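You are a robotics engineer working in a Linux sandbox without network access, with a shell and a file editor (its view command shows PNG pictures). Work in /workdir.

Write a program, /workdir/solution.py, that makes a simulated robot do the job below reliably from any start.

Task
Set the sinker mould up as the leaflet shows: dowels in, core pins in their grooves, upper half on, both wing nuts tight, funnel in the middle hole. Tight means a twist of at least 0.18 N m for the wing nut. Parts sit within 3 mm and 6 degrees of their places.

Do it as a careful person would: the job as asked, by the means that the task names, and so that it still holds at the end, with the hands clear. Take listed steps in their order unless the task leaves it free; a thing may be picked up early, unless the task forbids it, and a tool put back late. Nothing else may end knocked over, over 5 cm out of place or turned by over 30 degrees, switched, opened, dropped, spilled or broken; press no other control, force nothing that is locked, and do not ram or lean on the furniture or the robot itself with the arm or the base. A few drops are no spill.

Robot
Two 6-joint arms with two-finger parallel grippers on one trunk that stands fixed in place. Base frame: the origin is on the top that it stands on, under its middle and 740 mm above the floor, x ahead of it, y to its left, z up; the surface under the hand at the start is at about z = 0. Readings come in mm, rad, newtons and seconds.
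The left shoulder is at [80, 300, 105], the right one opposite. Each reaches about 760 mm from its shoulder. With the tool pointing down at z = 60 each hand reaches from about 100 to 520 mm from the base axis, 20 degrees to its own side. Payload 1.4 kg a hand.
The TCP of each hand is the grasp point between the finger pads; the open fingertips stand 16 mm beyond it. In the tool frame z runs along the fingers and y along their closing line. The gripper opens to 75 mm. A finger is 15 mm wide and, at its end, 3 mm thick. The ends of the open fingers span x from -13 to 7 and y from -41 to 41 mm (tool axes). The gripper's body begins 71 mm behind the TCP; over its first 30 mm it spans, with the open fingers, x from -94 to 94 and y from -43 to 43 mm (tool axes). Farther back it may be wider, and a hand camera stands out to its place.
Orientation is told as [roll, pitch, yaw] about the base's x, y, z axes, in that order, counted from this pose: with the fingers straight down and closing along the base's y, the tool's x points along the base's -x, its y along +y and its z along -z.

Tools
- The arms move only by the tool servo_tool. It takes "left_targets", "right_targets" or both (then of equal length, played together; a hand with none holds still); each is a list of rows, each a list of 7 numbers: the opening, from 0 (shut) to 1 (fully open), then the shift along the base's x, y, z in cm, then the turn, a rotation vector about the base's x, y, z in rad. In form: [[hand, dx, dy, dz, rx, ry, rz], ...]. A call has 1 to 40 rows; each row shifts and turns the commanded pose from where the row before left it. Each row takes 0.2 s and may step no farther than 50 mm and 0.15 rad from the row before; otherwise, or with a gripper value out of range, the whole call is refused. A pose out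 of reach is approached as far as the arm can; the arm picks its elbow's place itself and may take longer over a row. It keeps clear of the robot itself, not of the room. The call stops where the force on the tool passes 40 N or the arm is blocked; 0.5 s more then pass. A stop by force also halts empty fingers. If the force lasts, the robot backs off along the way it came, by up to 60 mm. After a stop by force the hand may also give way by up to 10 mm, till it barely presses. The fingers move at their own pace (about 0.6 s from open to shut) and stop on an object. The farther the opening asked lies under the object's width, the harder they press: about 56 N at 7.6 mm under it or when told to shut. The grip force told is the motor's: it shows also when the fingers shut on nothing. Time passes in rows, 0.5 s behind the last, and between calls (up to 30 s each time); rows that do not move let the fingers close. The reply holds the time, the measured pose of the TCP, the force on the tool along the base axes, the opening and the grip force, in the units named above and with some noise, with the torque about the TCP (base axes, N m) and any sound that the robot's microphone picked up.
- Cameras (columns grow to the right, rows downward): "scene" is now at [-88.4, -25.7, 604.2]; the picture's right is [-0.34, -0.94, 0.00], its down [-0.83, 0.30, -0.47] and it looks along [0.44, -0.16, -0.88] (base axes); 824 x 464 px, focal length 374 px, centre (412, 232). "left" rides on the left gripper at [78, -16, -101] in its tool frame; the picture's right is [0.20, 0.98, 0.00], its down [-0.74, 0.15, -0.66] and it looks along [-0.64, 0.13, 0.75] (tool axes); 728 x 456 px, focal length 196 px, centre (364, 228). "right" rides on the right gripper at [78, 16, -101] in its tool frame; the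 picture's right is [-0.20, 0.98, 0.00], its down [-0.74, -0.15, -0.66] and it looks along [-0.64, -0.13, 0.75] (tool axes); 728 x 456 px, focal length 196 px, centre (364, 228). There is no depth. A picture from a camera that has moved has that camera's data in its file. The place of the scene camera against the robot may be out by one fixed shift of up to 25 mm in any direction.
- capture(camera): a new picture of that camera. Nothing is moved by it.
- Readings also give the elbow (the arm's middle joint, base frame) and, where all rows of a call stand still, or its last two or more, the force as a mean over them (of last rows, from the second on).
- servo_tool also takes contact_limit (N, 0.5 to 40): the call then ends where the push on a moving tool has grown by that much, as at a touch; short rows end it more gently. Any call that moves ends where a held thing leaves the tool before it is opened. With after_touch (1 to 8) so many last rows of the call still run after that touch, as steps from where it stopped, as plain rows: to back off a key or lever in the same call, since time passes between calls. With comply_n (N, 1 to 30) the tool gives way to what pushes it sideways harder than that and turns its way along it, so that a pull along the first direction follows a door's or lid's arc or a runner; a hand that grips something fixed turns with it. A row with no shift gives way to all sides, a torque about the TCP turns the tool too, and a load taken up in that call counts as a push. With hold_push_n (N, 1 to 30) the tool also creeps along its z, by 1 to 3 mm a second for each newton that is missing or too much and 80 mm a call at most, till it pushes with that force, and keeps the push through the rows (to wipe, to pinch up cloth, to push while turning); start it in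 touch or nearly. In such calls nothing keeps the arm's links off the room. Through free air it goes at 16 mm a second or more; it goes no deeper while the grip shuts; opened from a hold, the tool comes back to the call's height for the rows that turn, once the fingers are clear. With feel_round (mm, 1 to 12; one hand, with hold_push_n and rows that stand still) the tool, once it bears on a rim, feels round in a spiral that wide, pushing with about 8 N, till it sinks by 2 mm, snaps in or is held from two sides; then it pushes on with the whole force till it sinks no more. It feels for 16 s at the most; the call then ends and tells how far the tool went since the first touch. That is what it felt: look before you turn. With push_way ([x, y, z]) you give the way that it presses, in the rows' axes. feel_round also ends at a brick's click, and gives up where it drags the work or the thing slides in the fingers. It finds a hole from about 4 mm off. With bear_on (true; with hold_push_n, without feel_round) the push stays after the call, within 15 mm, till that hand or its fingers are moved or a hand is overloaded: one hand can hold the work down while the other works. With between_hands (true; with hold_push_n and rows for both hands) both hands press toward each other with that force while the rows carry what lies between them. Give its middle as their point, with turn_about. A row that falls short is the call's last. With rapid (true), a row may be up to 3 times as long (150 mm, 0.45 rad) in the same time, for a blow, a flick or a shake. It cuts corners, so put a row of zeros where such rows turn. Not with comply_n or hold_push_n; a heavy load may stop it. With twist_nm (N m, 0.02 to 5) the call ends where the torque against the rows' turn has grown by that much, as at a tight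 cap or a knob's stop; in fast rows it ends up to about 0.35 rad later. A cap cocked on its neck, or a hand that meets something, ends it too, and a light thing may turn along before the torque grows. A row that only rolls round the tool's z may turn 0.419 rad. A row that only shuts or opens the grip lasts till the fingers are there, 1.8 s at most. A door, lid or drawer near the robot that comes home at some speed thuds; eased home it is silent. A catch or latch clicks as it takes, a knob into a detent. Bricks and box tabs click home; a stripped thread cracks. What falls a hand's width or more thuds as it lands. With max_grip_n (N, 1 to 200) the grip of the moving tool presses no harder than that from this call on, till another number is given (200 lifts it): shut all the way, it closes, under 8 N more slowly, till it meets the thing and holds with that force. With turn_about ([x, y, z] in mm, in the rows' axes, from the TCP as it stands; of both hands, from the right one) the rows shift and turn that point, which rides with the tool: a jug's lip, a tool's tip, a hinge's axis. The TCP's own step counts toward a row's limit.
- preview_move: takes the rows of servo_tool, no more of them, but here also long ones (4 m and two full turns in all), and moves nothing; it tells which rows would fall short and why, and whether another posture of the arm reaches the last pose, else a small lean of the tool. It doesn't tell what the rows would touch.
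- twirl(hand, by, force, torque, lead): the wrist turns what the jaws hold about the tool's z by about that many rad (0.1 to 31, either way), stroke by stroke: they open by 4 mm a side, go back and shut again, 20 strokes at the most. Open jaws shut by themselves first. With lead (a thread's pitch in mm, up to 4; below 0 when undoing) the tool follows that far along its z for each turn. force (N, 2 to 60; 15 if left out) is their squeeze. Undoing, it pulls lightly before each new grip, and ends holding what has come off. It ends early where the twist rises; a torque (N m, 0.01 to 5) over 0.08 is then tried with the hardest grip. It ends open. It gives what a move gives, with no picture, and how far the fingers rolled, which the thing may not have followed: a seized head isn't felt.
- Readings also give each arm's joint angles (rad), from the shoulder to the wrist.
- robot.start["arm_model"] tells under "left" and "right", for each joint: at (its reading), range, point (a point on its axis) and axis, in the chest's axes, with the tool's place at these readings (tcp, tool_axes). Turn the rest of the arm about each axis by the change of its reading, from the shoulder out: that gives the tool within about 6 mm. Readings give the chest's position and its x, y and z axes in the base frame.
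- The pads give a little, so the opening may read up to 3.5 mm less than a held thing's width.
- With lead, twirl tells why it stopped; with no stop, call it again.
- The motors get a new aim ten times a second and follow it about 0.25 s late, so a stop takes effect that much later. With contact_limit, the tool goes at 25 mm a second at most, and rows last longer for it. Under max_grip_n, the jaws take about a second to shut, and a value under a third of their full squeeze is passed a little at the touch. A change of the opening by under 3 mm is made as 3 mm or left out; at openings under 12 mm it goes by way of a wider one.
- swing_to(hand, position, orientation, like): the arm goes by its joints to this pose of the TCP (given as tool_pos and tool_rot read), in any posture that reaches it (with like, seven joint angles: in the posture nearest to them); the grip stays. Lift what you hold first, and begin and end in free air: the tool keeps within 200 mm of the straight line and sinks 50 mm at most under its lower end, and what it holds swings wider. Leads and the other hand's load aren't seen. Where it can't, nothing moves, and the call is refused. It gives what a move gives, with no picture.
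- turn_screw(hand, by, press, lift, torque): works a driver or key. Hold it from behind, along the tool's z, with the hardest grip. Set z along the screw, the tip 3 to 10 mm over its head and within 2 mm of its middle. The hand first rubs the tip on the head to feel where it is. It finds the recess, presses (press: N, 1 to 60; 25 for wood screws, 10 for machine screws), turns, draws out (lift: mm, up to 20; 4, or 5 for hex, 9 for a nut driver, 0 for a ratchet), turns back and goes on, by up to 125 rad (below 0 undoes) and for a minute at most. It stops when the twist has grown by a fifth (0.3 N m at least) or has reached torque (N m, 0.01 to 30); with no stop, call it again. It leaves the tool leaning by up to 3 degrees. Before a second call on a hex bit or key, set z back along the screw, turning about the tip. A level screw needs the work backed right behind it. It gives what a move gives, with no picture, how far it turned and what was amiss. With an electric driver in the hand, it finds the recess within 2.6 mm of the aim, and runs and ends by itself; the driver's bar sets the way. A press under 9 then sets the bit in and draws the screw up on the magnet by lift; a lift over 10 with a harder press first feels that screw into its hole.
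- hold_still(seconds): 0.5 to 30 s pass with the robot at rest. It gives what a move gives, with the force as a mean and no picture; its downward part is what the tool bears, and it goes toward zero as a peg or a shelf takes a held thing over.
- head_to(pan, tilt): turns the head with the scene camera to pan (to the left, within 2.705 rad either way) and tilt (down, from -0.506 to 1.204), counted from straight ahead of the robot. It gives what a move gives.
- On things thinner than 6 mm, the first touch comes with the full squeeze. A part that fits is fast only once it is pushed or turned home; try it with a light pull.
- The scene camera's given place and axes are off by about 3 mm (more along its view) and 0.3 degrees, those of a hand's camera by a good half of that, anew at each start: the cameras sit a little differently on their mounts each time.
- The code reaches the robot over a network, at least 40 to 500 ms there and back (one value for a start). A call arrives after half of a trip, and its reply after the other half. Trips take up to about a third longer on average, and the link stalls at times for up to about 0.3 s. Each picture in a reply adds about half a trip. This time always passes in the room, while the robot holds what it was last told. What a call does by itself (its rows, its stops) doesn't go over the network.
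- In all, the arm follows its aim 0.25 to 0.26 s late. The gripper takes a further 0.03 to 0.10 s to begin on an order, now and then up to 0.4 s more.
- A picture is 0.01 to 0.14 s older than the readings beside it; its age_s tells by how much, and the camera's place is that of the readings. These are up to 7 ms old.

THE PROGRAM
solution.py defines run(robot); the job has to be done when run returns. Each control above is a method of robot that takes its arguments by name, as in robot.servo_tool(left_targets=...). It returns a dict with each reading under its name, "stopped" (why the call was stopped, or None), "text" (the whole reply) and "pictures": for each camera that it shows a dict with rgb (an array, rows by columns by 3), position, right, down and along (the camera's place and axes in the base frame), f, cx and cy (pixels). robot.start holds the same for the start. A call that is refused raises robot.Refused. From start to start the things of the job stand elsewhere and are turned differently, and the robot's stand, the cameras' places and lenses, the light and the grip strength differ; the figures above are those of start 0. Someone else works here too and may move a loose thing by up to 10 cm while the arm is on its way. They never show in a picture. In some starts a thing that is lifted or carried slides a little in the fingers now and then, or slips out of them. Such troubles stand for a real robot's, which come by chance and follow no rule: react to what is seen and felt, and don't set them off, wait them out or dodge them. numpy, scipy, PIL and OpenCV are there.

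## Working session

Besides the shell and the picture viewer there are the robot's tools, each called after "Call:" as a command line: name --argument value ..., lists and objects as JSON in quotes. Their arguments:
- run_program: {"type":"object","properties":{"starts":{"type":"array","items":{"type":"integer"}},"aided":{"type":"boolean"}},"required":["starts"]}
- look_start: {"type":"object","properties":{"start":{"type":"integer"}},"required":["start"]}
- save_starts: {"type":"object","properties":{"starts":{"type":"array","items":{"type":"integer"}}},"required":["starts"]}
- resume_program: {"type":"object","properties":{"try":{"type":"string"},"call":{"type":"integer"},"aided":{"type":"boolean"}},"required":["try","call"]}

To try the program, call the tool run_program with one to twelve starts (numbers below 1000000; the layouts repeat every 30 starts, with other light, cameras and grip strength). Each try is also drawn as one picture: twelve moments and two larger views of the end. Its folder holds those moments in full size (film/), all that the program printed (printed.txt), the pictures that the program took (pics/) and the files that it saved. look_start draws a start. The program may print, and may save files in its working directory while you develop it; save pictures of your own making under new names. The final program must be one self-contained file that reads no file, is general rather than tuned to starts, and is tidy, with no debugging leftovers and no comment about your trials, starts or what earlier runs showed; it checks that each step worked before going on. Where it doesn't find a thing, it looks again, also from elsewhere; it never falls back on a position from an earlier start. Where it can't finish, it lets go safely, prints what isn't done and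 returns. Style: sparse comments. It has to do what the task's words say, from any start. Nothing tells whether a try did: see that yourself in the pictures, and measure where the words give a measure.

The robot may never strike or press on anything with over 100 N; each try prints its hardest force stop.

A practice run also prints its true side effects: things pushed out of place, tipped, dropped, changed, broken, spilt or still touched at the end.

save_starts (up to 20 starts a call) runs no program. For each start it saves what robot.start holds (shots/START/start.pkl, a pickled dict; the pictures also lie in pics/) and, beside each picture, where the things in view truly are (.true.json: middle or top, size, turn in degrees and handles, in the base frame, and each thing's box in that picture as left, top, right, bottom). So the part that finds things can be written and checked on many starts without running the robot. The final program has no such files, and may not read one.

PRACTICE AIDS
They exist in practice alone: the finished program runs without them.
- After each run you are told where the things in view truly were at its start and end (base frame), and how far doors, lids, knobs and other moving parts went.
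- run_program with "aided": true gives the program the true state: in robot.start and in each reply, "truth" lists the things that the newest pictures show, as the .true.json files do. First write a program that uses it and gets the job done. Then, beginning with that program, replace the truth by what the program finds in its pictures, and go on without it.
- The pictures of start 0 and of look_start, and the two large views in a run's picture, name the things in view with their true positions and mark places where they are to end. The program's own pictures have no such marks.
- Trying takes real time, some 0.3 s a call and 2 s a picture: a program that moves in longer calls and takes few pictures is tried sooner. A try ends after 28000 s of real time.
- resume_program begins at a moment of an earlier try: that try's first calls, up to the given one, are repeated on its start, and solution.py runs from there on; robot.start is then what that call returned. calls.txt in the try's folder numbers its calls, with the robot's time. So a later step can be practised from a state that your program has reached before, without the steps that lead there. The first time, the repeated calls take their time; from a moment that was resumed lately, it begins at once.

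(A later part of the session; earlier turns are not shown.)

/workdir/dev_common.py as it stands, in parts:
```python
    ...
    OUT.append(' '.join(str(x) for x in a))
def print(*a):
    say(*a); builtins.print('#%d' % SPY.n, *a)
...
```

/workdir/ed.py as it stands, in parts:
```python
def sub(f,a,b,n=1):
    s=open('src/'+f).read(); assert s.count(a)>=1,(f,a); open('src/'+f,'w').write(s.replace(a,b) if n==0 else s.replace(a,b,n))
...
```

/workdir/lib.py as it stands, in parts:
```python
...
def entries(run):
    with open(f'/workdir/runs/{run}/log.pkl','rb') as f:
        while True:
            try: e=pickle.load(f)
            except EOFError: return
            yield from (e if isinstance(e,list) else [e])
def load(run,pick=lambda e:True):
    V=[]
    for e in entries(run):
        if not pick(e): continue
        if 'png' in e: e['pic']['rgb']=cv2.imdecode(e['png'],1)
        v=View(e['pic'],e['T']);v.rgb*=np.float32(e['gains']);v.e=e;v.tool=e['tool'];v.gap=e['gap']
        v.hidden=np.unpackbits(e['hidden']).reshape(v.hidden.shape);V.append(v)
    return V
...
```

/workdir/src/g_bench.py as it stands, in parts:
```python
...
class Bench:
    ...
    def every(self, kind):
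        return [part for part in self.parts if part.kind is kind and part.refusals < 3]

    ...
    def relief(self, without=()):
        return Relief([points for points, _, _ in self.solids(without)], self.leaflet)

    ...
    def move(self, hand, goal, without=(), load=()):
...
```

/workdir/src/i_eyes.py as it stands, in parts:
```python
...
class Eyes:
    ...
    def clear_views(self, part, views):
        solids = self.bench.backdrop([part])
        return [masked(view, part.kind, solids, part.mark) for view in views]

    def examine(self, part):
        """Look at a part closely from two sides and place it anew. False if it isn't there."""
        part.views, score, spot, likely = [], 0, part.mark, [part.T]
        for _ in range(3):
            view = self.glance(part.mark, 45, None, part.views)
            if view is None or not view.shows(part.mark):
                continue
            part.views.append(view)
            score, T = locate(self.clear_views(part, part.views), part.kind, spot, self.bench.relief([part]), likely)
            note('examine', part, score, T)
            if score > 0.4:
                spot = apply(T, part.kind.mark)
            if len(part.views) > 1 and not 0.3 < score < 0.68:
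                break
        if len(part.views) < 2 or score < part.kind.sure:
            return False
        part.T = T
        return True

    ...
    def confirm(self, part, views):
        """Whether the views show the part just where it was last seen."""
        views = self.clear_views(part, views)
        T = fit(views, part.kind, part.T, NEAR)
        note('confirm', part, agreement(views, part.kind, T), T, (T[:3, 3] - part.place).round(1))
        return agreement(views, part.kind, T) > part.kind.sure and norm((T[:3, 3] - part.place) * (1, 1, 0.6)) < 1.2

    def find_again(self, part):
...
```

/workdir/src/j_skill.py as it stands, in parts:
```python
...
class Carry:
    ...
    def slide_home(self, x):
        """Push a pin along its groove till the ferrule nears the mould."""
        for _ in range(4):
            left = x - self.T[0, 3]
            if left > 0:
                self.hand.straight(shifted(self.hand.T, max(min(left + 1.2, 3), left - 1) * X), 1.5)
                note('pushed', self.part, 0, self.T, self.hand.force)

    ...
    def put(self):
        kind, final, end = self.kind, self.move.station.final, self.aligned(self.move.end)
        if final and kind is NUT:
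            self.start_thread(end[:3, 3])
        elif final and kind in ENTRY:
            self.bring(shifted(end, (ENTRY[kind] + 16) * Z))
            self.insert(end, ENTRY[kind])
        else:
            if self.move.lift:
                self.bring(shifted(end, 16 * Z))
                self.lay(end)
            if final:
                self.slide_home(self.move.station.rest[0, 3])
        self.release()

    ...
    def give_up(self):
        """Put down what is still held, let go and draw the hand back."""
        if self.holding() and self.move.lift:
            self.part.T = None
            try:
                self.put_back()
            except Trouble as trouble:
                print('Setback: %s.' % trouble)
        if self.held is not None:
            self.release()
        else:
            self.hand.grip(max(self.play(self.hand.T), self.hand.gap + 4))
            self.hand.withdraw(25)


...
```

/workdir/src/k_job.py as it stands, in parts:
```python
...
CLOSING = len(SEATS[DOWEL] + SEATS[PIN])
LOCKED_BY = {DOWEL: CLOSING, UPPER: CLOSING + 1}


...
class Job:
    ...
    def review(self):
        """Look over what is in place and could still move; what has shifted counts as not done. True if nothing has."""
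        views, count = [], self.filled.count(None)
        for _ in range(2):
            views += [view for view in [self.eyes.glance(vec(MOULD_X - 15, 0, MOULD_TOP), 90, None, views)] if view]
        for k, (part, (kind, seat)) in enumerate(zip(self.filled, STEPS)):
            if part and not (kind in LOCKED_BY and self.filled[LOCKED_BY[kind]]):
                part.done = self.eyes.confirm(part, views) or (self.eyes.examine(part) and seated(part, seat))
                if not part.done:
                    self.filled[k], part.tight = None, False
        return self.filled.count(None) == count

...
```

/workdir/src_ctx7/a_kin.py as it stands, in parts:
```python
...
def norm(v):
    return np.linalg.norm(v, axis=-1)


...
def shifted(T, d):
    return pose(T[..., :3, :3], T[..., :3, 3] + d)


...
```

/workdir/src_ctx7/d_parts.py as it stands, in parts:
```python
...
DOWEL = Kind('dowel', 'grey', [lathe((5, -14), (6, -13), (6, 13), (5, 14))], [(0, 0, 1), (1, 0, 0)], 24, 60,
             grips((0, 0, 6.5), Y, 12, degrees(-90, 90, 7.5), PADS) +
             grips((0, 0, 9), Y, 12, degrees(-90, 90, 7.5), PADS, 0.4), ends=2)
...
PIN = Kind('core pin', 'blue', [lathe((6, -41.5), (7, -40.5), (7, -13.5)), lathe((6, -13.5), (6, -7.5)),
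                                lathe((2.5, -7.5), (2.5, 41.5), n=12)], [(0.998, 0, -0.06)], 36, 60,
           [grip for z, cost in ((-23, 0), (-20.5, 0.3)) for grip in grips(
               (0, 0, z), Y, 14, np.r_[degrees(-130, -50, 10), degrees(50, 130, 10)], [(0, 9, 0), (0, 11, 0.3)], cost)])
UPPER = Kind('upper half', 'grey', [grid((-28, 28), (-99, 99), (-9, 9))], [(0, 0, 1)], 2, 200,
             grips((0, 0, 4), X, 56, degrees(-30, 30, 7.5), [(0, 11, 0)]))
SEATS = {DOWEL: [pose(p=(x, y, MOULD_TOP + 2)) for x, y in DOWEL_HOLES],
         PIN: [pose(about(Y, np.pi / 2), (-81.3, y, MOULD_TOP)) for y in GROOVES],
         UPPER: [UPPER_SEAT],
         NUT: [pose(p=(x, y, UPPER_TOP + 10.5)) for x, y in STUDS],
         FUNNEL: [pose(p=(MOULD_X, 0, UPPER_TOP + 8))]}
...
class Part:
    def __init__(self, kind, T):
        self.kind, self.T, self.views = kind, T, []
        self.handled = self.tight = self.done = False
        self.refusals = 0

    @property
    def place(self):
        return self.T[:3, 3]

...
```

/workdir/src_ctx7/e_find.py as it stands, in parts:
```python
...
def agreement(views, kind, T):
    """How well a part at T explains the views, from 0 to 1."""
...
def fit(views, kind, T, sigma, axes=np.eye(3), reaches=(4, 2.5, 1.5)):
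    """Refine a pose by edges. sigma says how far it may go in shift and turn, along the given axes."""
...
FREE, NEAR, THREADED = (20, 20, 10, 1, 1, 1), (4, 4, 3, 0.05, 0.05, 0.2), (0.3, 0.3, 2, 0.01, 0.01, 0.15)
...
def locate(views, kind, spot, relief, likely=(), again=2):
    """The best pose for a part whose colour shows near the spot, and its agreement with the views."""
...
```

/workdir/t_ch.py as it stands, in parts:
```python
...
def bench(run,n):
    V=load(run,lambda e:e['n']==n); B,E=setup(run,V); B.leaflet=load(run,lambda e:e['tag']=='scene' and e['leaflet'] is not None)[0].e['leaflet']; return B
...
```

```bash
cd /workdir && cat src/a_kin.py src/b_view.py
```

```text
"""Sets up the sinker mould: dowels, core pins, upper half, wing nuts, funnel."""
import copy

import cv2
import numpy as np
from scipy.spatial import ConvexHull
from scipy.spatial.transform import Rotation

X, Y, Z = np.eye(3)
DOWN = np.diag([-1.0, 1.0, -1.0])
JOINTS = [0, 1, 3, 4, 5, 6]


class Trouble(Exception):
    pass


class NoWay(Trouble):
    pass


# ---------------------------------------------------------------- poses (single or stacked 4 x 4, in mm)

def vec(*a):
    return np.array(a, float)


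def norm(v):
    return np.linalg.norm(v, axis=-1)


def unit(v):
    return np.asarray(v, float) / (norm(v)[..., None] + 1e-12)


def rot(w):
    w = np.asarray(w, float)
    if w.ndim == 1:
        return cv2.Rodrigues(w)[0]
    return Rotation.from_rotvec(w.reshape(-1, 3)).as_matrix().reshape(w.shape + (3,))


def about(axis, angle):
    return rot(np.multiply.outer(angle, axis))


def rotvec(R):
    return Rotation.from_matrix(R[..., :3, :3]).as_rotvec()


def pose(R=np.eye(3), p=(0, 0, 0)):
    T = np.zeros(np.broadcast_shapes(np.shape(R)[:-2], np.shape(p)[:-1]) + (4, 4))
    T[..., :3, :3], T[..., :3, 3], T[..., 3, 3] = R, p, 1
    return T


def inv(T):
    R = np.swapaxes(T[..., :3, :3], -1, -2)
    return pose(R, -(R @ T[..., :3, 3:])[..., 0])


def apply(T, P):
    P = np.asarray(P, float)
    shift = T[..., :3, 3] if P.ndim == 1 else T[..., None, :3, 3]
    return P @ np.swapaxes(T[..., :3, :3], -1, -2) + shift


def shifted(T, d):
    return pose(T[..., :3, :3], T[..., :3, 3] + d)


def nudged(T, e):
    """T shifted by e[:3] and turned about its own origin by e[3:], both in the outer axes."""
    return pose(rot(e[..., 3:6]) @ T[..., :3, :3], T[..., :3, 3] + e[..., :3])


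def gap_to(A, B):
    """The nudge that takes pose A to pose B."""
    return np.concatenate([B[..., :3, 3] - A[..., :3, 3], rotvec(B @ inv(A))], -1)


def swing(a, b):
    """The shortest turn that takes direction a to direction b."""
    return rot(unit(np.cross(a, b)) * np.arccos(np.clip(a @ b, -1, 1)))


def wrap(a, period=2 * np.pi):
    return (a + period / 2) % period - period / 2


def circle(n):
    return np.arange(n) * 2 * np.pi / n


def grid(*axes):
    return np.stack(np.meshgrid(*axes, indexing='ij'), -1).reshape(-1, len(axes)).astype(float)


def hand_pose(p, yaw=0.0, pitch=0.0):
    """Fingers down, then pitched about the closing line and turned about the vertical."""
    return pose(about(Z, yaw) @ about(Y, pitch) @ DOWN, p)


class Chain:
    """Kinematics of one arm: base turn, three parallel joints, wrist bend, wrist roll."""

    def __init__(self, model, chest):
        self.at = np.array(model['at'])[JOINTS]
        self.lo, self.hi = np.array(model['range'])[JOINTS].T
        self.point = apply(chest, np.array(model['point'])[JOINTS])
        self.axis = unit(np.array(model['axis'])[JOINTS]) @ chest[:3, :3].T
        self.tool = chest @ pose(Rotation.from_matrix(np.array(model['tool_axes']).T).as_matrix(), model['tcp'])
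        straight = vec(0, 0, np.pi / 2, 0, np.pi / 2, 0)
        links = self.links(straight)
        self.point = np.array([apply(L, p) for L, p in zip(links, self.point)])
        self.axis = np.array([L[:3, :3] @ a for L, a in zip(links, self.axis)])
        self.tool, self.at = links[-1] @ self.tool, straight
        self.wrist = vec(self.point[4, 0], self.point[0, 1], self.point[5, 2])
        self.wrist_in_tool = apply(inv(self.tool), self.wrist)

    def links(self, q):
        T, out = np.eye(4), []
        for k, (a, p) in enumerate(zip(self.axis, self.point)):
            R = about(a, q[..., k] - self.at[k])
            T = T @ pose(R, p - R @ p)
            out.append(T)
        return out

    def fk(self, q):
        return self.links(q)[-1] @ self.tool

    def jacobian(self, q):
        links = self.links(q)
        tcp = (links[-1] @ self.tool)[:3, 3]
        axes = np.array([L[:3, :3] @ a for L, a in zip(links, self.axis)])
        points = np.array([apply(L, p) for L, p in zip(links, self.point)])
        return np.vstack([np.cross(axes, tcp - points).T, axes.T])

    def ik(self, T):
        """Elbow-up joint angles for a tool pose; beyond the arm's length the elbow comes out straight."""
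        w = apply(T, self.wrist_in_tool) - self.point[0]
        turn = np.arctan2(w[..., 1], w[..., 0])
        R = about(Z, -turn) @ T[..., :3, :3]
        pitch = wrap(np.arctan2(-R[..., 2, 2], R[..., 0, 2]))
        bend = np.arcsin(np.clip(R[..., 1, 2], -1, 1))
        rest = np.swapaxes(about(Y, pitch) @ about(Z, bend) @ self.tool[:3, :3], -1, -2) @ R
        roll = np.arctan2(rest[..., 1, 0], rest[..., 0, 0])
        w = np.stack([norm(w[..., :2]), 0 * turn, w[..., 2]], -1) + self.point[0]
        d = w - about(Y, pitch) @ (self.wrist - self.point[3]) - self.point[1]
        upper, fore = self.point[2] - self.point[1], self.point[3] - self.point[2]
        a, b, c = (norm(v[..., ::2]) for v in (upper, fore, d))
        elbow = np.arccos(np.clip((c * c - a * a - b * b) / (2 * a * b), -1, 1))
        lean = np.arctan2(d[..., 0], d[..., 2]) - np.arctan2(b * np.sin(elbow), a + b * np.cos(elbow))
        q2 = lean - np.arctan2(upper[0], upper[2])
        q3 = lean + elbow - np.arctan2(fore[0], fore[2]) - q2
        return self.at + np.stack([turn * self.axis[0, 2], q2, q3, pitch - q2 - q3, bend * self.axis[4, 2],
                                   roll * np.sign(self.axis[5] @ self.tool[:3, 2])], -1)

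    def margin(self, q):
        """How far (rad) the tightest joint is from its end; below 0 out of reach."""
        return np.minimum(np.minimum(q - self.lo, self.hi - q).min(-1), q[..., 2] - 0.55)


# Colour steps (inside minus outside) that mark each kind of edge.
BRIGHT, DARK = vec(0.2, 0.4, 0.4), vec(-0.33, -0.33, -0.33)
METAL_ON_MAT, WOOD_ON_MAT, MAT_ON_WOOD, DARK_ON_MAT = vec(-0.3, 0.5, 0.6), vec(-0.3, 1.2, 0), vec(0.8, -1.6, 0.8), vec(-1, 0.5, 0)
DULL = vec(-0.7, -0.2, -0.1)
MAT_COLOUR = vec(125, 72, 56)

# A finger in the tool frame, level by level: z, its thickness, and x of the edge away from the camera.
FINGER = vec((14.6, 2.1, -7.0), (6.6, 3.6, -14.5), (-1.4, 5.1, -20.7), (-9.4, 6.3, -25.9), (-17.4, 9.0, -31.2),
             (-27.4, 13.3, -37.8), (-37.4, 17.4, -66.0), (-47.4, 21.6, -90.0), (-66.0, 25.0, -94.0))
FINGER_FRONT, PAD_GIVE = 6.55, 0.6


class Edges:
    """Points on edges with their tangents, outward directions and colour steps."""

    def __init__(self, rows=()):
        self.rows = np.array(rows, float).reshape(-1, 15)

    def __add__(self, other):
        return Edges(np.vstack([self.rows, other.rows]))

    def __getitem__(self, keep):
        return Edges(self.rows[keep])

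    point = property(lambda self: self.rows[:, 0:3])
    tangent = property(lambda self: self.rows[:, 3:6])
    outward = property(lambda self: self.rows[:, 6:9])
    step = property(lambda self: self.rows[:, 9:12])
    facing = property(lambda self: self.rows[:, 12:15])

    def moved(self, T):
        rows = self.rows.copy()
        rows[:, :3] = apply(T, self.point)
        for k in (3, 6, 12):
            rows[:, k:k + 3] = rows[:, k:k + 3] @ T[:3, :3].T
        return Edges(rows)


def line(a, b, outward, step, n, facing=(0, 0, 0)):
    a, b = vec(*a), vec(*b)
    return Edges([[*(a + (b - a) * (i + 0.5) / n), *unit(b - a), *outward, *step, *facing] for i in range(n)])


def rectangle(x0, x1, y0, y1, z, step, n, facing=0):
    """With facing 1 (-1) an edge counts only while its side face is seen (hidden)."""
    sides = [((x0, y0, z), (x0, y1, z), -X, n[1]), ((x1, y0, z), (x1, y1, z), X, n[1]),
             ((x0, y0, z), (x1, y0, z), -Y, n[0]), ((x0, y1, z), (x1, y1, z), Y, n[0])]
    return sum((line(a, b, out, step, k, out * facing) for a, b, out, k in sides), Edges())


def ellipse(centre, rx, ry, step, n=12, skip=2.0):
    rows = []
    for t in (np.arange(n) + 0.5) * 2 * np.pi / n:
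        c, s = np.cos(t), np.sin(t)
        if abs(c) < skip:
            rows.append([*(vec(*centre) + (rx * c, ry * s, 0)), *unit((-rx * s, ry * c, 0)),
                         *unit((ry * c, rx * s, 0)), *step, 0, 0, 0])
    return Edges(rows)


def box(x0, x1, y0, y1, z0, z1, T=np.eye(4)):
    return T @ pose(p=((x0 + x1) / 2, (y0 + y1) / 2, (z0 + z1) / 2)), vec(x1 - x0, y1 - y0, z1 - z0) / 2


def blocked(eye, P, boxes):
    """Which points lie behind one of the boxes."""
    out = np.zeros(len(P), bool)
    for T, half in boxes:
        B = inv(T)
        o, d = apply(B, eye), (P - eye) @ B[:3, :3].T + 1e-9
        t0, t1 = (0.6 - half - o) / d, (half - 0.6 - o) / d
        near, far = np.minimum(t0, t1).max(1), np.maximum(t0, t1).min(1)
        out |= (near < far) & (near < 1) & (far > 0)
    return out


def camera_pose(picture):
    R = np.array([picture['right'], picture['down'], picture['along']]).T
    return pose(Rotation.from_matrix(R).as_matrix(), picture['position'])


def sample(image, uv):
    flat = uv.reshape(-1, uv.shape[-2], 2).astype(np.float32)
    out = cv2.remap(image, flat[..., 0], flat[..., 1], cv2.INTER_LINEAR, borderMode=cv2.BORDER_REPLICATE)
    return out.reshape(uv.shape[:-1] + image.shape[2:])


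class View:
    """A picture together with the pose T of its camera."""

    def __init__(self, picture, T):
        self.picture, self.rgb = picture, cv2.GaussianBlur(picture['rgb'].astype(np.float32), (0, 0), 0.6)
        self.f, self.centre = picture['f'], vec(picture['cx'] - 0.5, picture['cy'])
        self.size = vec(*self.rgb.shape[1::-1])
        self.T, self.tool, self.maps, self.whole = T, None, {}, self
        self.hidden = np.zeros(self.rgb.shape[:2], np.uint8)

    def project(self, P, T=None):
        Q = apply(inv(self.T if T is None else T), P)
        return self.f * Q[..., :2] / np.maximum(Q[..., 2:], 1e-3) + self.centre

    def rays(self, uv):
        d = (np.asarray(uv, float) - self.centre) / self.f
        return np.concatenate([d, np.ones_like(d[..., :1])], -1) @ self.T[:3, :3].T

    def on_plane(self, uv, z):
        d = self.rays(uv)
        return self.T[:3, 3] + d * (z - self.T[2, 3]) / np.minimum(d[..., 2:], -1e-3)

    def shows(self, P, border=3):
        uv = self.project(P)
        ok = np.all((uv > border) & (uv < self.size - 1 - border), axis=-1)
        ij = np.clip(uv, 0, self.size - 1).astype(int)
        return ok & (self.hidden[ij[..., 1], ij[..., 0]] == 0)

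    def balance(self, spots, gains):
        """Scale the colours so that the mat has its own at these spots; with few in view, keep the old gains."""
        spots = spots[self.shows(spots)]
        if len(spots) > 60:
            colours = sample(self.rgb, self.project(spots))
            gains = MAT_COLOUR / np.median(colours[colours[:, 0] >= np.median(colours[:, 0]) * 0.85], axis=0)
        self.rgb *= np.float32(gains)
        return gains

    def fill(self, mask, P, value=1):
        Q = apply(inv(self.T), P)
        if (Q[:, 2] > 8).sum() >= 3:
            hull = cv2.convexHull(np.round(self.project(P[Q[:, 2] > 8]) * 16).astype(np.int32))
            cv2.fillConvexPoly(mask, hull, value, shift=4)

    def hide_hand(self, tool, gap):
        self.tool, self.gap = tool, gap
        for s in (1, -1):
            for levels in (FINGER[:4], FINGER[3:6], FINGER[5:]):
                corners = [(x, s * (gap / 2 + PAD_GIVE + y), z) for z, thick, back in levels
                           for x, y in ((FINGER_FRONT, 0), (FINGER_FRONT, thick + max(0, -z - 30) / 8), (back, 0))]
                self.fill(self.hidden, apply(tool, corners))
        self.fill(self.hidden, apply(tool, [(x, y, z) for x in (-60, 12) for y in (-56, 56) for z in (-62, -200)]))
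        self.hidden = cv2.dilate(self.hidden, np.ones((4, 4), np.uint8))

    def visible(self, edges, boxes=()):
        eye = self.T[:3, 3]
        keep = self.shows(edges.point) & (np.sum((eye - edges.point) * edges.facing, 1) >= 0)
        edges = edges[keep]
        return edges[~blocked(eye, edges.point, boxes)]

    def match(self, edges, reach, least=2.5, image=None):
        """Look across each edge for its colour step: gives points, image normals and found pixels."""
        uv = self.project(edges.point)
        along = self.project(edges.point + 0.2 * edges.tangent) - uv
        along /= np.linalg.norm(along, axis=1, keepdims=True) + 1e-9
        normal = along[:, ::-1] * (1, -1)
        side = np.sum((self.project(edges.point + 0.2 * edges.outward) - uv) * normal, 1)
        normal *= np.where(side < 0, -1, 1)[:, None]
        if not len(uv):
            return edges.point, normal, uv
        s = np.arange(-reach - 1.5, reach + 1.6, 0.5)
        grid = uv[:, None] + s[:, None] * normal[:, None]
        image = self.rgb if image is None else image
        profile = sum(sample(image, grid + k * along[:, None]) for k in (-1, 0, 1)) / 3
        level = np.einsum('nsc,nc->ns', profile, edges.step) if profile.ndim == 3 else profile
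        response, s = level[:, :-4] - level[:, 4:], s[2:-2]
        peak = (response[:, 1:-1] >= response[:, :-2]) & (response[:, 1:-1] > response[:, 2:])
        score = np.where(peak, np.minimum(response[:, 1:-1], 12 * least), 0) * np.exp(-(s[1:-1] / (reach + 1)) ** 2)
        k, i = score.argmax(1) + 1, np.arange(len(uv))
        a, b, c = response[i, k - 1], response[i, k], response[i, k + 1]
        found = uv + (s[k] + 0.25 * (a - c) / np.minimum(a - 2 * b + c, -1e-6))[:, None] * normal
        ij = np.clip(found, 0, self.size - 1).astype(int)
        ok = (score.max(1) > 0) & (b > least) & (self.hidden[ij[:, 1], ij[:, 0]] == 0)
        return edges.point[ok], normal[ok], found[ok]

    def misfit(self, P, normal, found, about):
        """Pixel errors, and their change when the points are nudged about a centre."""
        Q = apply(inv(self.T), P)
        r = np.sum((self.f * Q[:, :2] / Q[:, 2:] + self.centre - found) * normal, 1)
        g = self.f / Q[:, 2:] * np.c_[normal, -np.sum(normal * Q[:, :2], 1) / Q[:, 2]] @ self.T[:3, :3].T
        return r, np.c_[g, np.cross(P - about, g)]


def robust_step(r, J, scale, info, offset, noise=0.7):
    """One weighted Gauss-Newton step with a prior of the given information, now off by offset."""
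    w = np.maximum(1 - (r / scale) ** 2, 0) ** 2 / noise ** 2
    H = (J.T * w) @ J
    return -np.linalg.solve(H + info, (J.T * w) @ r + info @ offset), H


def register(view, edges, boxes, sigma=(4, 0.02), reaches=(7, 4, 2.5, 1.5)):
    """Move the view's camera till the edges fit. Gives the share that fits and the information."""
    start, info = view.T, np.diag(np.repeat(sigma, 3) ** -2.0)
    for reach in reaches:
        seen = view.visible(edges, boxes)
        found = view.match(seen, reach)
        for scale in (1.5, 1.0, 0.7, 0.7):
            r, J = view.misfit(*found, view.T[:3, 3])
            e, H = robust_step(r, -J, max(scale * reach, 1.3), info, gap_to(start, view.T))
            view.T = nudged(view.T, e)
    good = int(np.sum(np.abs(r) < 1))
    return good, len(seen.rows), H


def search(view, edges, boxes, shift, turn, enough=0.8):
    """Register from many starting guesses and keep the best."""
    start, best = view.T, (-1, view.T)
    ways = [np.zeros(3), *np.eye(3), *-np.eye(3)]
    for e in (np.r_[shift * a, turn * b] for b in ways for a in ways):
        view.T = nudged(start, e)
        good, seen, _ = register(view, edges, boxes, (max(shift, 3), max(turn, 0.01)), (14, 9, 6, 4, 2.5, 1.5))
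        if good > best[0]:
            best = (good, view.T)
        if good > 150 and good > enough * seen:
            break
    view.T = best[1]
    return register(view, edges, boxes, (10, 0.05), (3, 2, 1.5))


def finger_edges(gap):
    edges, y = Edges(), gap / 2 + PAD_GIVE
    for s in (1, -1):
        for k, ((z0, t0, b0), (z1, t1, b1)) in enumerate(zip(FINGER[:7], FINGER[1:8])):
            edges += line((FINGER_FRONT, s * (y + t0), z0), (FINGER_FRONT, s * (y + t1), z1), s * Y, DARK, 5)
            if k < 5:
                edges += line((b0, s * y, z0), (b1, s * y, z1), -X, DARK, 5)
        edges += line((FINGER_FRONT, s * (y + 0.3), 14.6), (FINGER_FRONT, s * (y + 1.7), 14.6), Z, DARK, 3)
    return edges
```

```bash
cd /workdir && cp -r src src_ctx8 && cat > /tmp/e1.py <<'EOF'
from ed import *
sub('d_parts.py', "        self.refusals = 0\n", "        self.refusals, self.groove = 0, None\n")
sub('i_eyes.py', '''    def examine(self, part):
''', '''    def place(self, part, spot, likely):
        """The score and pose that suit the part's views best. A pin in the closed mould can only slide along its groove."""
        views = self.clear_views(part, part.views)
        if part.groove is None:
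            return locate(views, part.kind, spot, self.bench.relief([part]), likely)
        T = max((fit(views, PIN, shifted(part.groove, -out * X), NEAR) for out in range(0, 25, 3)),
                key=lambda T: agreement(views, PIN, T))
        return agreement(views, PIN, T), shifted(part.groove, (T - part.groove)[0, 3] * X)

    def examine(self, part):
''')
sub('i_eyes.py', "            score, T = locate(self.clear_views(part, part.views), part.kind, spot, self.bench.relief([part]), likely)\n", "            score, T = self.place(part, spot, likely)\n")
sub('i_eyes.py', '''        return agreement(views, part.kind, T) > part.kind.sure and norm((T[:3, 3] - part.place) * (1, 1, 0.6)) < 1.2
''', '''        weights = (1, 1, 0.6) if part.groove is None else (0.8, 0.3, 0.2)
        return agreement(views, part.kind, T) > part.kind.sure and norm((T[:3, 3] - part.place) * weights) < 1.2
''')
EOF
python3 /tmp/e1.py; cat t_x.py | head -40
cat > t_cov.py <<'EOF'
from t_ch import *
import glob
runs=sorted(d.split('/')[-1] for d in glob.glob('runs/03[045]_start*'))
for run in runs:
    try:
        es=entries(run); ns=[e['n'] for e in es][-2:]
        if run=='035_start110': ns=(897,899)
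        V=load(run,lambda e:e['n'] in ns); B=bench(run,ns[-1]); E=Eyes(B)
    except Exception as ex: print(run,ex); continue
    for p in B.every(UPPER): p.done=True
    o=[]
    for p,seat in zip(sorted(B.every(PIN),key=lambda p:p.place[1]),SEATS[PIN]):
        p.groove=seat; p.views=V
        ok=E.confirm(p,V)
        sc,T=E.place(p,p.mark,[])
        t=min([t for t in V[-1].e['truth'] if t['name']=='core pin'] or [dict(centre=0*Z)],key=lambda t:abs(t['centre'][1]-p.place[1]))['centre']
        o.append('%d %.2f %.1f/%.1f/%.1f'%(ok,sc,p.place[0],T[0,3],t[0]))
    print(run,' | '.join(o))
EOF
./mk.sh dev_common.py; time python3 t_cov.py
```

```text
exec(open('lib.py').read())
import sys,time
class Fake:
    def __init__(s,n): s.start=pickle.load(open(f'shots/{n%30}/start.pkl','rb'))
    def capture(s,camera): return s.start
    def head_to(s,**k): print('head')
KINDS={k.name:k for k in (DOWEL,PIN,UPPER,NUT,FUNNEL)}
NAMES = {'funnel': 'pouring funnel', 'wing nut': 'wing nut', 'dowel': 'steel dowel', 'core pin': 'core pin', 'upper half': 'upper mould half'}
def note(*a): pass
def setup(run,V):
    B=Bench(Fake(int(run.split('start')[1]))); B.leaflet=None
    B.parts=[Part(KINDS[k],T) for k,T in V[-1].e['parts']]
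    return B,Eyes(B)
def redo(run,ns,name,P,ims=None,likely=False):
    V=load(run,lambda e:e['n'] in ns); B,E=setup(run,V); kind=KINDS[name]
    part=min([p for p in B.every(kind) if p.T is not None],key=lambda p:norm(p.place-P))
    t0=time.time(); vs=E.clear_views(part,V); sc,T=locate(vs,kind,part.mark,B.relief([part]),[part.T]*likely)
    t=min([t for t in V[-1].e['truth'] if t['name']==NAMES[name]],key=lambda t:norm(t['centre']-P))
    print(ns,name,'%.2f'%sc,T[:3,3]-t['centre'],np.degrees(np.arccos(T[2,2])).round(),t['tilt'],'t%.1f'%(time.time()-t0))
    if ims is not None:
        for v in vs: ims.append(crop(v,apply(T,kind.mark),30,200,marks=[outline(v,coloured(kind,T)).point])); ims.append(crop(v,apply(T,kind.mark),30,200,likeness(v,kind)*180+(v.hidden>0)*70))
    return T
if __name__=='__main__':
    ims=[];r='023_start0'
    redo(r,(507,509),'core pin',vec(-73,160,28),ims); redo(r,(666,668),'core pin',vec(42,160,28)); redo(r,(661,663),'core pin',vec(-83,-50,52))
    redo(r,(1228,1230),'wing nut',vec(-60,-85,88),ims); redo(r,(1374,1376),'wing nut',vec(-60,-85,81),ims); redo(r,(1378,1380),'wing nut',vec(-60,-85,81),ims)
    redo(r,(503,505),'dowel',vec(-76,68,54)); redo(r,(1164,1166),'upper half',vec(-60,0,61))
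    mont(ims,'pics/m.png',4,None,1,False)
030_start35 1 0.76 -82.2/-82.3/-82.0 | 1 0.80 -82.3/-82.3/-83.0 | 1 0.83 -82.0/-82.8/-82.0 | 0 0.48 -80.6/-81.0/-81.0
030_start36 1 0.76 -82.1/-82.9/-82.0 | 1 0.73 -82.1/-82.3/-82.0 | 1 0.72 -81.6/-82.1/-81.0 | 1 0.71 -81.2/-82.5/-81.0
030_start38 1 0.75 -80.2/-80.6/-81.0 | 1 0.73 -81.2/-81.7/-82.0 | 1 0.71 -80.8/-81.0/-81.0 | 1 0.73 -80.4/-81.1/-81.0
030_start40 1 0.75 -81.5/-81.1/-81.0 | 1 0.72 -83.2/-82.8/-83.0 | 1 0.73 -82.0/-81.1/-81.0 | 1 0.74 -82.6/-82.1/-82.0
030_start41 1 0.76 -81.3/-81.9/-81.0 | 1 0.73 -81.8/-82.0/-82.0 | 1 0.72 -82.2/-82.8/-82.0 | 1 0.72 -81.5/-82.1/-81.0
030_start51 1 0.74 -82.2/-82.5/-82.0 | 1 0.70 -83.2/-82.3/-82.0 | 1 0.70 -81.3/-82.5/-81.0 | 1 0.70 -81.1/-82.2/-81.0
030_start61 1 0.74 -81.0/-82.1/-81.0 | 1 0.72 -82.5/-82.8/-82.0 | 1 0.72 -82.2/-83.0/-82.0 | 1 0.71 -82.4/-83.4/-82.0
034_start72 1 0.71 -81.8/-81.9/-81.0 | 1 0.71 -83.2/-83.3/-83.0 | 1 0.72 -82.8/-82.8/-82.0 | 1 0.73 -82.9/-83.6/-83.0
034_start74 1 0.74 -80.4/-81.6/-81.0 | 1 0.73 -80.9/-81.5/-81.0 | 1 0.72 -82.5/-82.6/-82.0 | 1 0.71 -83.4/-84.3/-83.0
034_start79 1 0.72 -82.3/-82.0/-82.0 | 1 0.71 -82.0/-81.6/-82.0 | 1 0.72 -80.9/-80.9/-81.0 | 1 0.71 -82.7/-82.6/-82.0
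034_start81 0 0.72 -83.0/-83.5/-83.0 | 1 0.72 -80.9/-80.3/-81.0 | 1 0.73 -81.2/-81.2/-81.0 | 1 0.71 -82.7/-82.0/-82.0
034_start86 1 0.70 -82.3/-82.8/-83.0 | 1 0.68 -81.7/-81.5/-81.0 | 1 0.74 -81.9/-81.4/-81.0 | 1 0.76 -81.1/-81.1/-81.0
034_start87 1 0.72 -82.1/-81.6/-82.0 | 1 0.71 -83.2/-82.7/-83.0 | 1 0.71 -82.6/-82.7/-82.0 | 1 0.73 -82.2/-82.0/-82.0
034_start89 1 0.74 -82.8/-83.9/-83.0 | 1 0.74 -80.7/-82.0/-81.0 | 0 0.72 -80.5/-82.1/-81.0 | 1 0.74 -81.4/-82.2/-81.0
035_start106 1 0.75 -82.4/-83.1/-82.0 | 1 0.73 -82.9/-83.6/-83.0 | 1 0.71 -81.3/-81.7/-81.0 | 1 0.71 -81.5/-82.0/-81.0
035_start110 0 0.73 -82.1/-83.9/-85.0 | 0 0.71 -81.2/-87.6/-89.0 | 1 0.71 -82.5/-81.4/-84.0 | 0 0.68 -81.9/-93.2/-96.0
035_start113 0 0.74 -80.7/-82.1/-81.0 | 1 0.73 -82.9/-83.4/-83.0 | 1 0.71 -82.0/-82.8/-82.0 | 1 0.72 -81.2/-81.5/-81.0
035_start114 1 0.72 -82.8/-81.9/-82.0 | 1 0.70 -82.0/-81.9/-82.0 | 1 0.72 -80.5/-80.8/-81.0 | 1 0.73 -81.0/-80.7/-81.0
035_start115 1 0.74 -82.5/-81.7/-82.0 | 1 0.73 -82.3/-82.1/-82.0 | 1 0.72 -82.1/-81.6/-82.0 | 1 0.70 -82.5/-81.9/-82.0
035_start95 0 0.76 -80.6/-82.2/-81.0 | 1 0.73 -82.2/-83.3/-82.0 | 0 0.73 -80.5/-81.9/-81.0 | 1 0.73 -82.5/-83.0/-82.0
035_start98 'parts'
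real	0m45.624s
user	0m45.275s
sys	0m1.647s
```

```bash
cd /workdir && for r in 034_start74 034_start72 034_start87; do echo $r; grep -E "laid core|pushed|examine core pin.*\[-8[0-9]" runs/$r/notes.txt | cut -c1-150; done
```

```text
034_start74
#141 laid core pin 0.00 [-83.9 -49.6  52.7] t90 | err [ 1.1  0.4 -2.3] t87
#142 pushed core pin 0.00 [-82.  -48.7  52.9] t90 | err [ 3.   1.3 -2.1] t87 [ 0.3 -0.3 -0.2]
#143 pushed core pin 0.00 [-80.6 -50.1  53.6] t90 | err [ 4.4 -0.1 -1.4] t87 [ 0.4 -2.9 -1.1]
#147 examine core pin 0.74 [-81.9 -51.3  50.5] t90 | err [ 1.1  0.7 -4.5] t86
#149 examine core pin 0.76 [-83.5 -52.   53.8] t89 | err [-0.5  0.  -1.2] t86
#170 laid core pin 0.00 [-82.7 -49.8  52.8] t90 | err [-0.7  0.2 -1.2] t87
#171 pushed core pin 0.00 [-81.9 -50.4  52.9] t90 | err [ 0.1 -0.4 -1.1] t87 [ 0.  -0.3  2.1]
#172 pushed core pin 0.00 [-81.4 -50.3  52.7] t90 | err [ 0.6 -0.3 -1.3] t87 [-1.5 -2.1  0.7]
#173 pushed core pin 0.00 [-80.2 -49.8  52.7] t90 | err [ 1.8  0.2 -1.3] t87 [-1.8 -2.4  0.6]
#179 examine core pin 0.76 [-80.4 -49.2  51.3] t91 | err [ 0.6 -0.2 -0.7] t90
#208 laid core pin 0.00 [-84.2 -16.7  52.5] t90 | err [0.8 0.3 0.5] t91
#209 pushed core pin 0.00 [-82.7 -16.1  52.4] t90 | err [2.3 0.9 0.4] t91 [-0.8  0.   0. ]
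#210 pushed core pin 0.00 [-80.  -16.1  52.7] t90 | err [5.  0.9 0.7] t91 [-1.   1.2 -0.2]
#216 examine core pin 0.76 [-80.9 -16.5  51.3] t91 | err [ 0.1 -0.5 -0.7] t90
#244 laid core pin 0.00 [-85.3  17.   53.4] t90 | err [-0.3 -0.   1.4] t89
#245 pushed core pin 0.00 [-84.   18.   53.1] t90 | err [1.  1.  1.1] t89 [ 0.4 -0.8  2.2]
#246 pushed core pin 0.00 [-82.6  18.1  53.1] t90 | err [2.4 1.1 1.1] t89 [-2.   1.5  1.5]
#247 pushed core pin 0.00 [-80.4  18.1  52.8] t90 | err [4.6 1.1 0.8] t89 [-1.4  1.6 -0.5]
#251 examine core pin 0.74 [-81.   16.9  49.2] t91 | err [ 1.  -0.1 -2.8] t90
#253 examine core pin 0.75 [-82.5  16.5  51.1] t92 | err [-0.5 -0.5 -0.9] t90
#277 laid core pin 0.00 [-82.4  49.2  51.9] t90 | err [ 1.6  0.2 -0.1] t89
#278 pushed core pin 0.00 [-81.3  50.   52.2] t90 | err [2.7 1.  0.2] t89 [-1.   0.7  2.3]
#279 pushed core pin 0.00 [-81.1  50.1  52.1] t90 | err [2.9 1.1 0.1] t89 [-0.6  1.2  1.4]
#283 examine core pin 0.73 [-82.2  49.5  49. ] t91 | err [ 0.8  0.5 -3. ] t90
#285 examine core pin 0.75 [-83.4  49.2  51.1] t91 | err [-0.4  0.2 -0.9] t90
034_start72
#173 laid core pin 0.00 [-83.5 -50.5  53. ] t90 | err [ 0.5  0.5 -1. ] t88
#174 pushed core pin 0.00 [-81.8 -49.8  52.3] t90 | err [ 2.2  1.2 -1.7] t88 [-0.8  1.1 -0.7]
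#175 pushed core pin 0.00 [-80.4 -48.9  52.3] t90 | err [ 3.6  2.1 -1.7] t88 [-1.7  1.9  0.2]
#180 examine core pin 0.75 [-80.  -51.4  48.6] t89 | err [ 1.  -1.4 -3.4] t90
#182 examine core pin 0.75 [-81.8 -50.1  52. ] t91 | err [-0.8 -0.1  0. ] t90
#207 laid core pin 0.00 [-83.8 -16.8  52.2] t90 | err [1.2 0.2 0.2] t90
#208 pushed core pin 0.00 [-82.5 -16.3  51.9] t90 | err [ 2.5  0.7 -0.1] t90 [-0.5  2.   0. ]
#209 pushed core pin 0.00 [-80.5 -16.   51.7] t90 | err [ 4.5  1.  -0.3] t90 [-1.9  2.8 -0.5]
#213 examine core pin 0.73 [-80.5 -16.   47.6] t90 | err [ 2.5  1.  -4.4] t90
#215 examine core pin 0.74 [-82.5 -16.8  51.3] t91 | err [ 0.5  0.2 -0.7] t90
#243 laid core pin 0.00 [-83.5  16.4  53.2] t90 | err [ 1.5  0.4 -0.8] t91
#244 pushed core pin 0.00 [-81.7  17.3  52.7] t90 | err [ 3.3  1.3 -1.3] t91 [-1.1  0.5  0.1]
#245 pushed core pin 0.00 [-80.2  17.4  51.8] t90 | err [ 4.8  1.4 -2.2] t91 [-0.1  0.3 -1.1]
#249 examine core pin 0.75 [-80.2  17.4  47.9] t90 | err [ 1.8  0.4 -4.1] t90
#251 examine core pin 0.74 [-82.2  16.6  51.2] t92 | err [-0.2 -0.4 -0.8] t90
#279 laid core pin 0.00 [-83.8  49.4  52. ] t90 | err [ 1.2  0.4 -0. ] t90
#280 pushed core pin 0.00 [-82.5  49.8  52. ] t90 | err [ 2.5  0.8 -0. ] t90 [-1.2  1.3  0.7]
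#281 pushed core pin 0.00 [-80.8  50.2  51.8] t90 | err [ 4.2  1.2 -0.2] t90 [-0.2  1.5  1.7]
#285 examine core pin 0.73 [-80.7  50.5  47.7] t90 | err [ 2.3  1.5 -4.3] t90
#287 examine core pin 0.74 [-82.9  49.2  52.1] t90 | err [0.1 0.2 0.1] t90
#294 examine core pin 0.74 [-80.3 -51.2  48.9] t90 | err [ 0.7 -1.2 -3.1] t90
#296 examine core pin 0.76 [-81.8 -49.9  52.1] t91 | err [-0.8  0.1  0.1] t90
#298 examine core pin 0.82 [-83.1 -15.6  50.5] t88 | err [-0.1  1.4 -1.5] t90
#300 examine core pin 0.76 [-83.2 -16.7  52. ] t90 | err [-0.2  0.3  0. ] t90
#302 examine core pin 0.73 [-81.2  15.8  48.9] t90 | err [ 0.8 -1.2 -3.1] t90
#304 examine core pin 0.76 [-82.8  16.6  52. ] t91 | err [-0.8 -0.4  0. ] t90
034_start87
#174 laid core pin 0.00 [-82.8 -51.2  55.3] t90 | err [ 0.2 -0.2 -0.7] t88
#175 pushed core pin 0.00 [-81.2 -49.9  54.1] t90 | err [ 1.8  1.1 -1.9] t88 [ 1.6 -4.5  0.7]
#180 examine core pin 0.76 [-81.  -50.9  49.5] t89 | err [ 0.  -0.9 -2.5] t90
#182 examine core pin 0.76 [-82.1 -49.6  52.5] t90 | err [-1.1  0.4  0.5] t90
#207 laid core pin 0.00 [-83.6 -16.5  52.6] t90 | err [1.4 0.5 0.6] t90
#208 pushed core pin 0.00 [-80.9 -16.2  52.5] t90 | err [4.1 0.8 0.5] t90 [-2.8  4.8 -1.7]
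#212 examine core pin 0.73 [-81.4 -16.2  49.1] t91 | err [ 0.6  0.8 -2.9] t90
#214 examine core pin 0.75 [-83.2 -16.6  50.9] t93 | err [-1.2  0.4 -1.1] t90
#242 laid core pin 0.00 [-83.1  17.   52.3] t90 | err [0.9 0.  0.3] t89
#243 pushed core pin 0.00 [-82.3  17.8  52.1] t90 | err [1.7 0.8 0.1] t89 [-1.7  1.2  1. ]
#244 pushed core pin 0.00 [-81.1  17.7  51.9] t90 | err [ 2.9  0.7 -0.1] t89 [-2.5  1.1  1.3]
#248 examine core pin 0.74 [-81.4  17.1  49.2] t91 | err [ 0.6  0.1 -2.8] t90
#250 examine core pin 0.76 [-82.6  16.6  51.6] t91 | err [-0.6 -0.4 -0.4] t90
#278 laid core pin 0.00 [-83.   50.   52.2] t90 | err [ 1.   0.  -0.8] t89
#279 pushed core pin 0.00 [-82.2  49.8  52.1] t90 | err [ 1.8 -0.2 -0.9] t89 [-0.5  0.5 -0.2]
#280 pushed core pin 0.00 [-81.3  49.6  52. ] t90 | err [ 2.7 -0.4 -1. ] t89 [-2.2  0.3  0.8]
#284 examine core pin 0.73 [-80.2  50.5  48.9] t90 | err [ 1.8  1.5 -3.1] t90
#286 examine core pin 0.76 [-82.2  49.7  51.9] t91 | err [-0.2  0.7 -0.1] t90
```

```bash
cd /workdir && cat > /tmp/e2.py <<'EOF'
from ed import *
sub('k_job.py', "LOCKED_BY = {DOWEL: CLOSING, UPPER: CLOSING + 1}\n", "FAULTS = (Trouble, ArithmeticError, LookupError, ValueError, cv2.error)\n")
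sub('k_job.py', "            if part and not (kind in LOCKED_BY and self.filled[LOCKED_BY[kind]]):\n",
 "            if part and not (closed and kind in (DOWEL, UPPER)):\n                part.groove = seat if closed and kind is PIN else None\n")
sub('k_job.py', "        views, count = [], self.filled.count(None)\n", "        views, count, closed = [], self.filled.count(None), self.filled[CLOSING]\n")
sub('k_job.py', "            except Trouble as trouble:\n                print('Setback", "            except FAULTS as trouble:\n                print('Setback")
sub('k_job.py', "    except Trouble as trouble:\n        print('Cannot", "    except FAULTS as trouble:\n        print('Cannot")
sub('j_skill.py', "self.slide_home(self.move.station.rest[0, 3])", "self.slide_home(self.move.station.rest[0, 3] + 0.8)")
EOF
python3 /tmp/e2.py; sed -i "s/^def print(\*a):/def print(*a):\n    import sys, traceback\n    if sys.exc_info()[1] is not None and not isinstance(sys.exc_info()[1], Trouble): builtins.print(traceback.format_exc()[-700:])/" dev_common.py; ./mk.sh dev_common.py; grep -n "LOCKED" src/*
```

```text
(no output)
```

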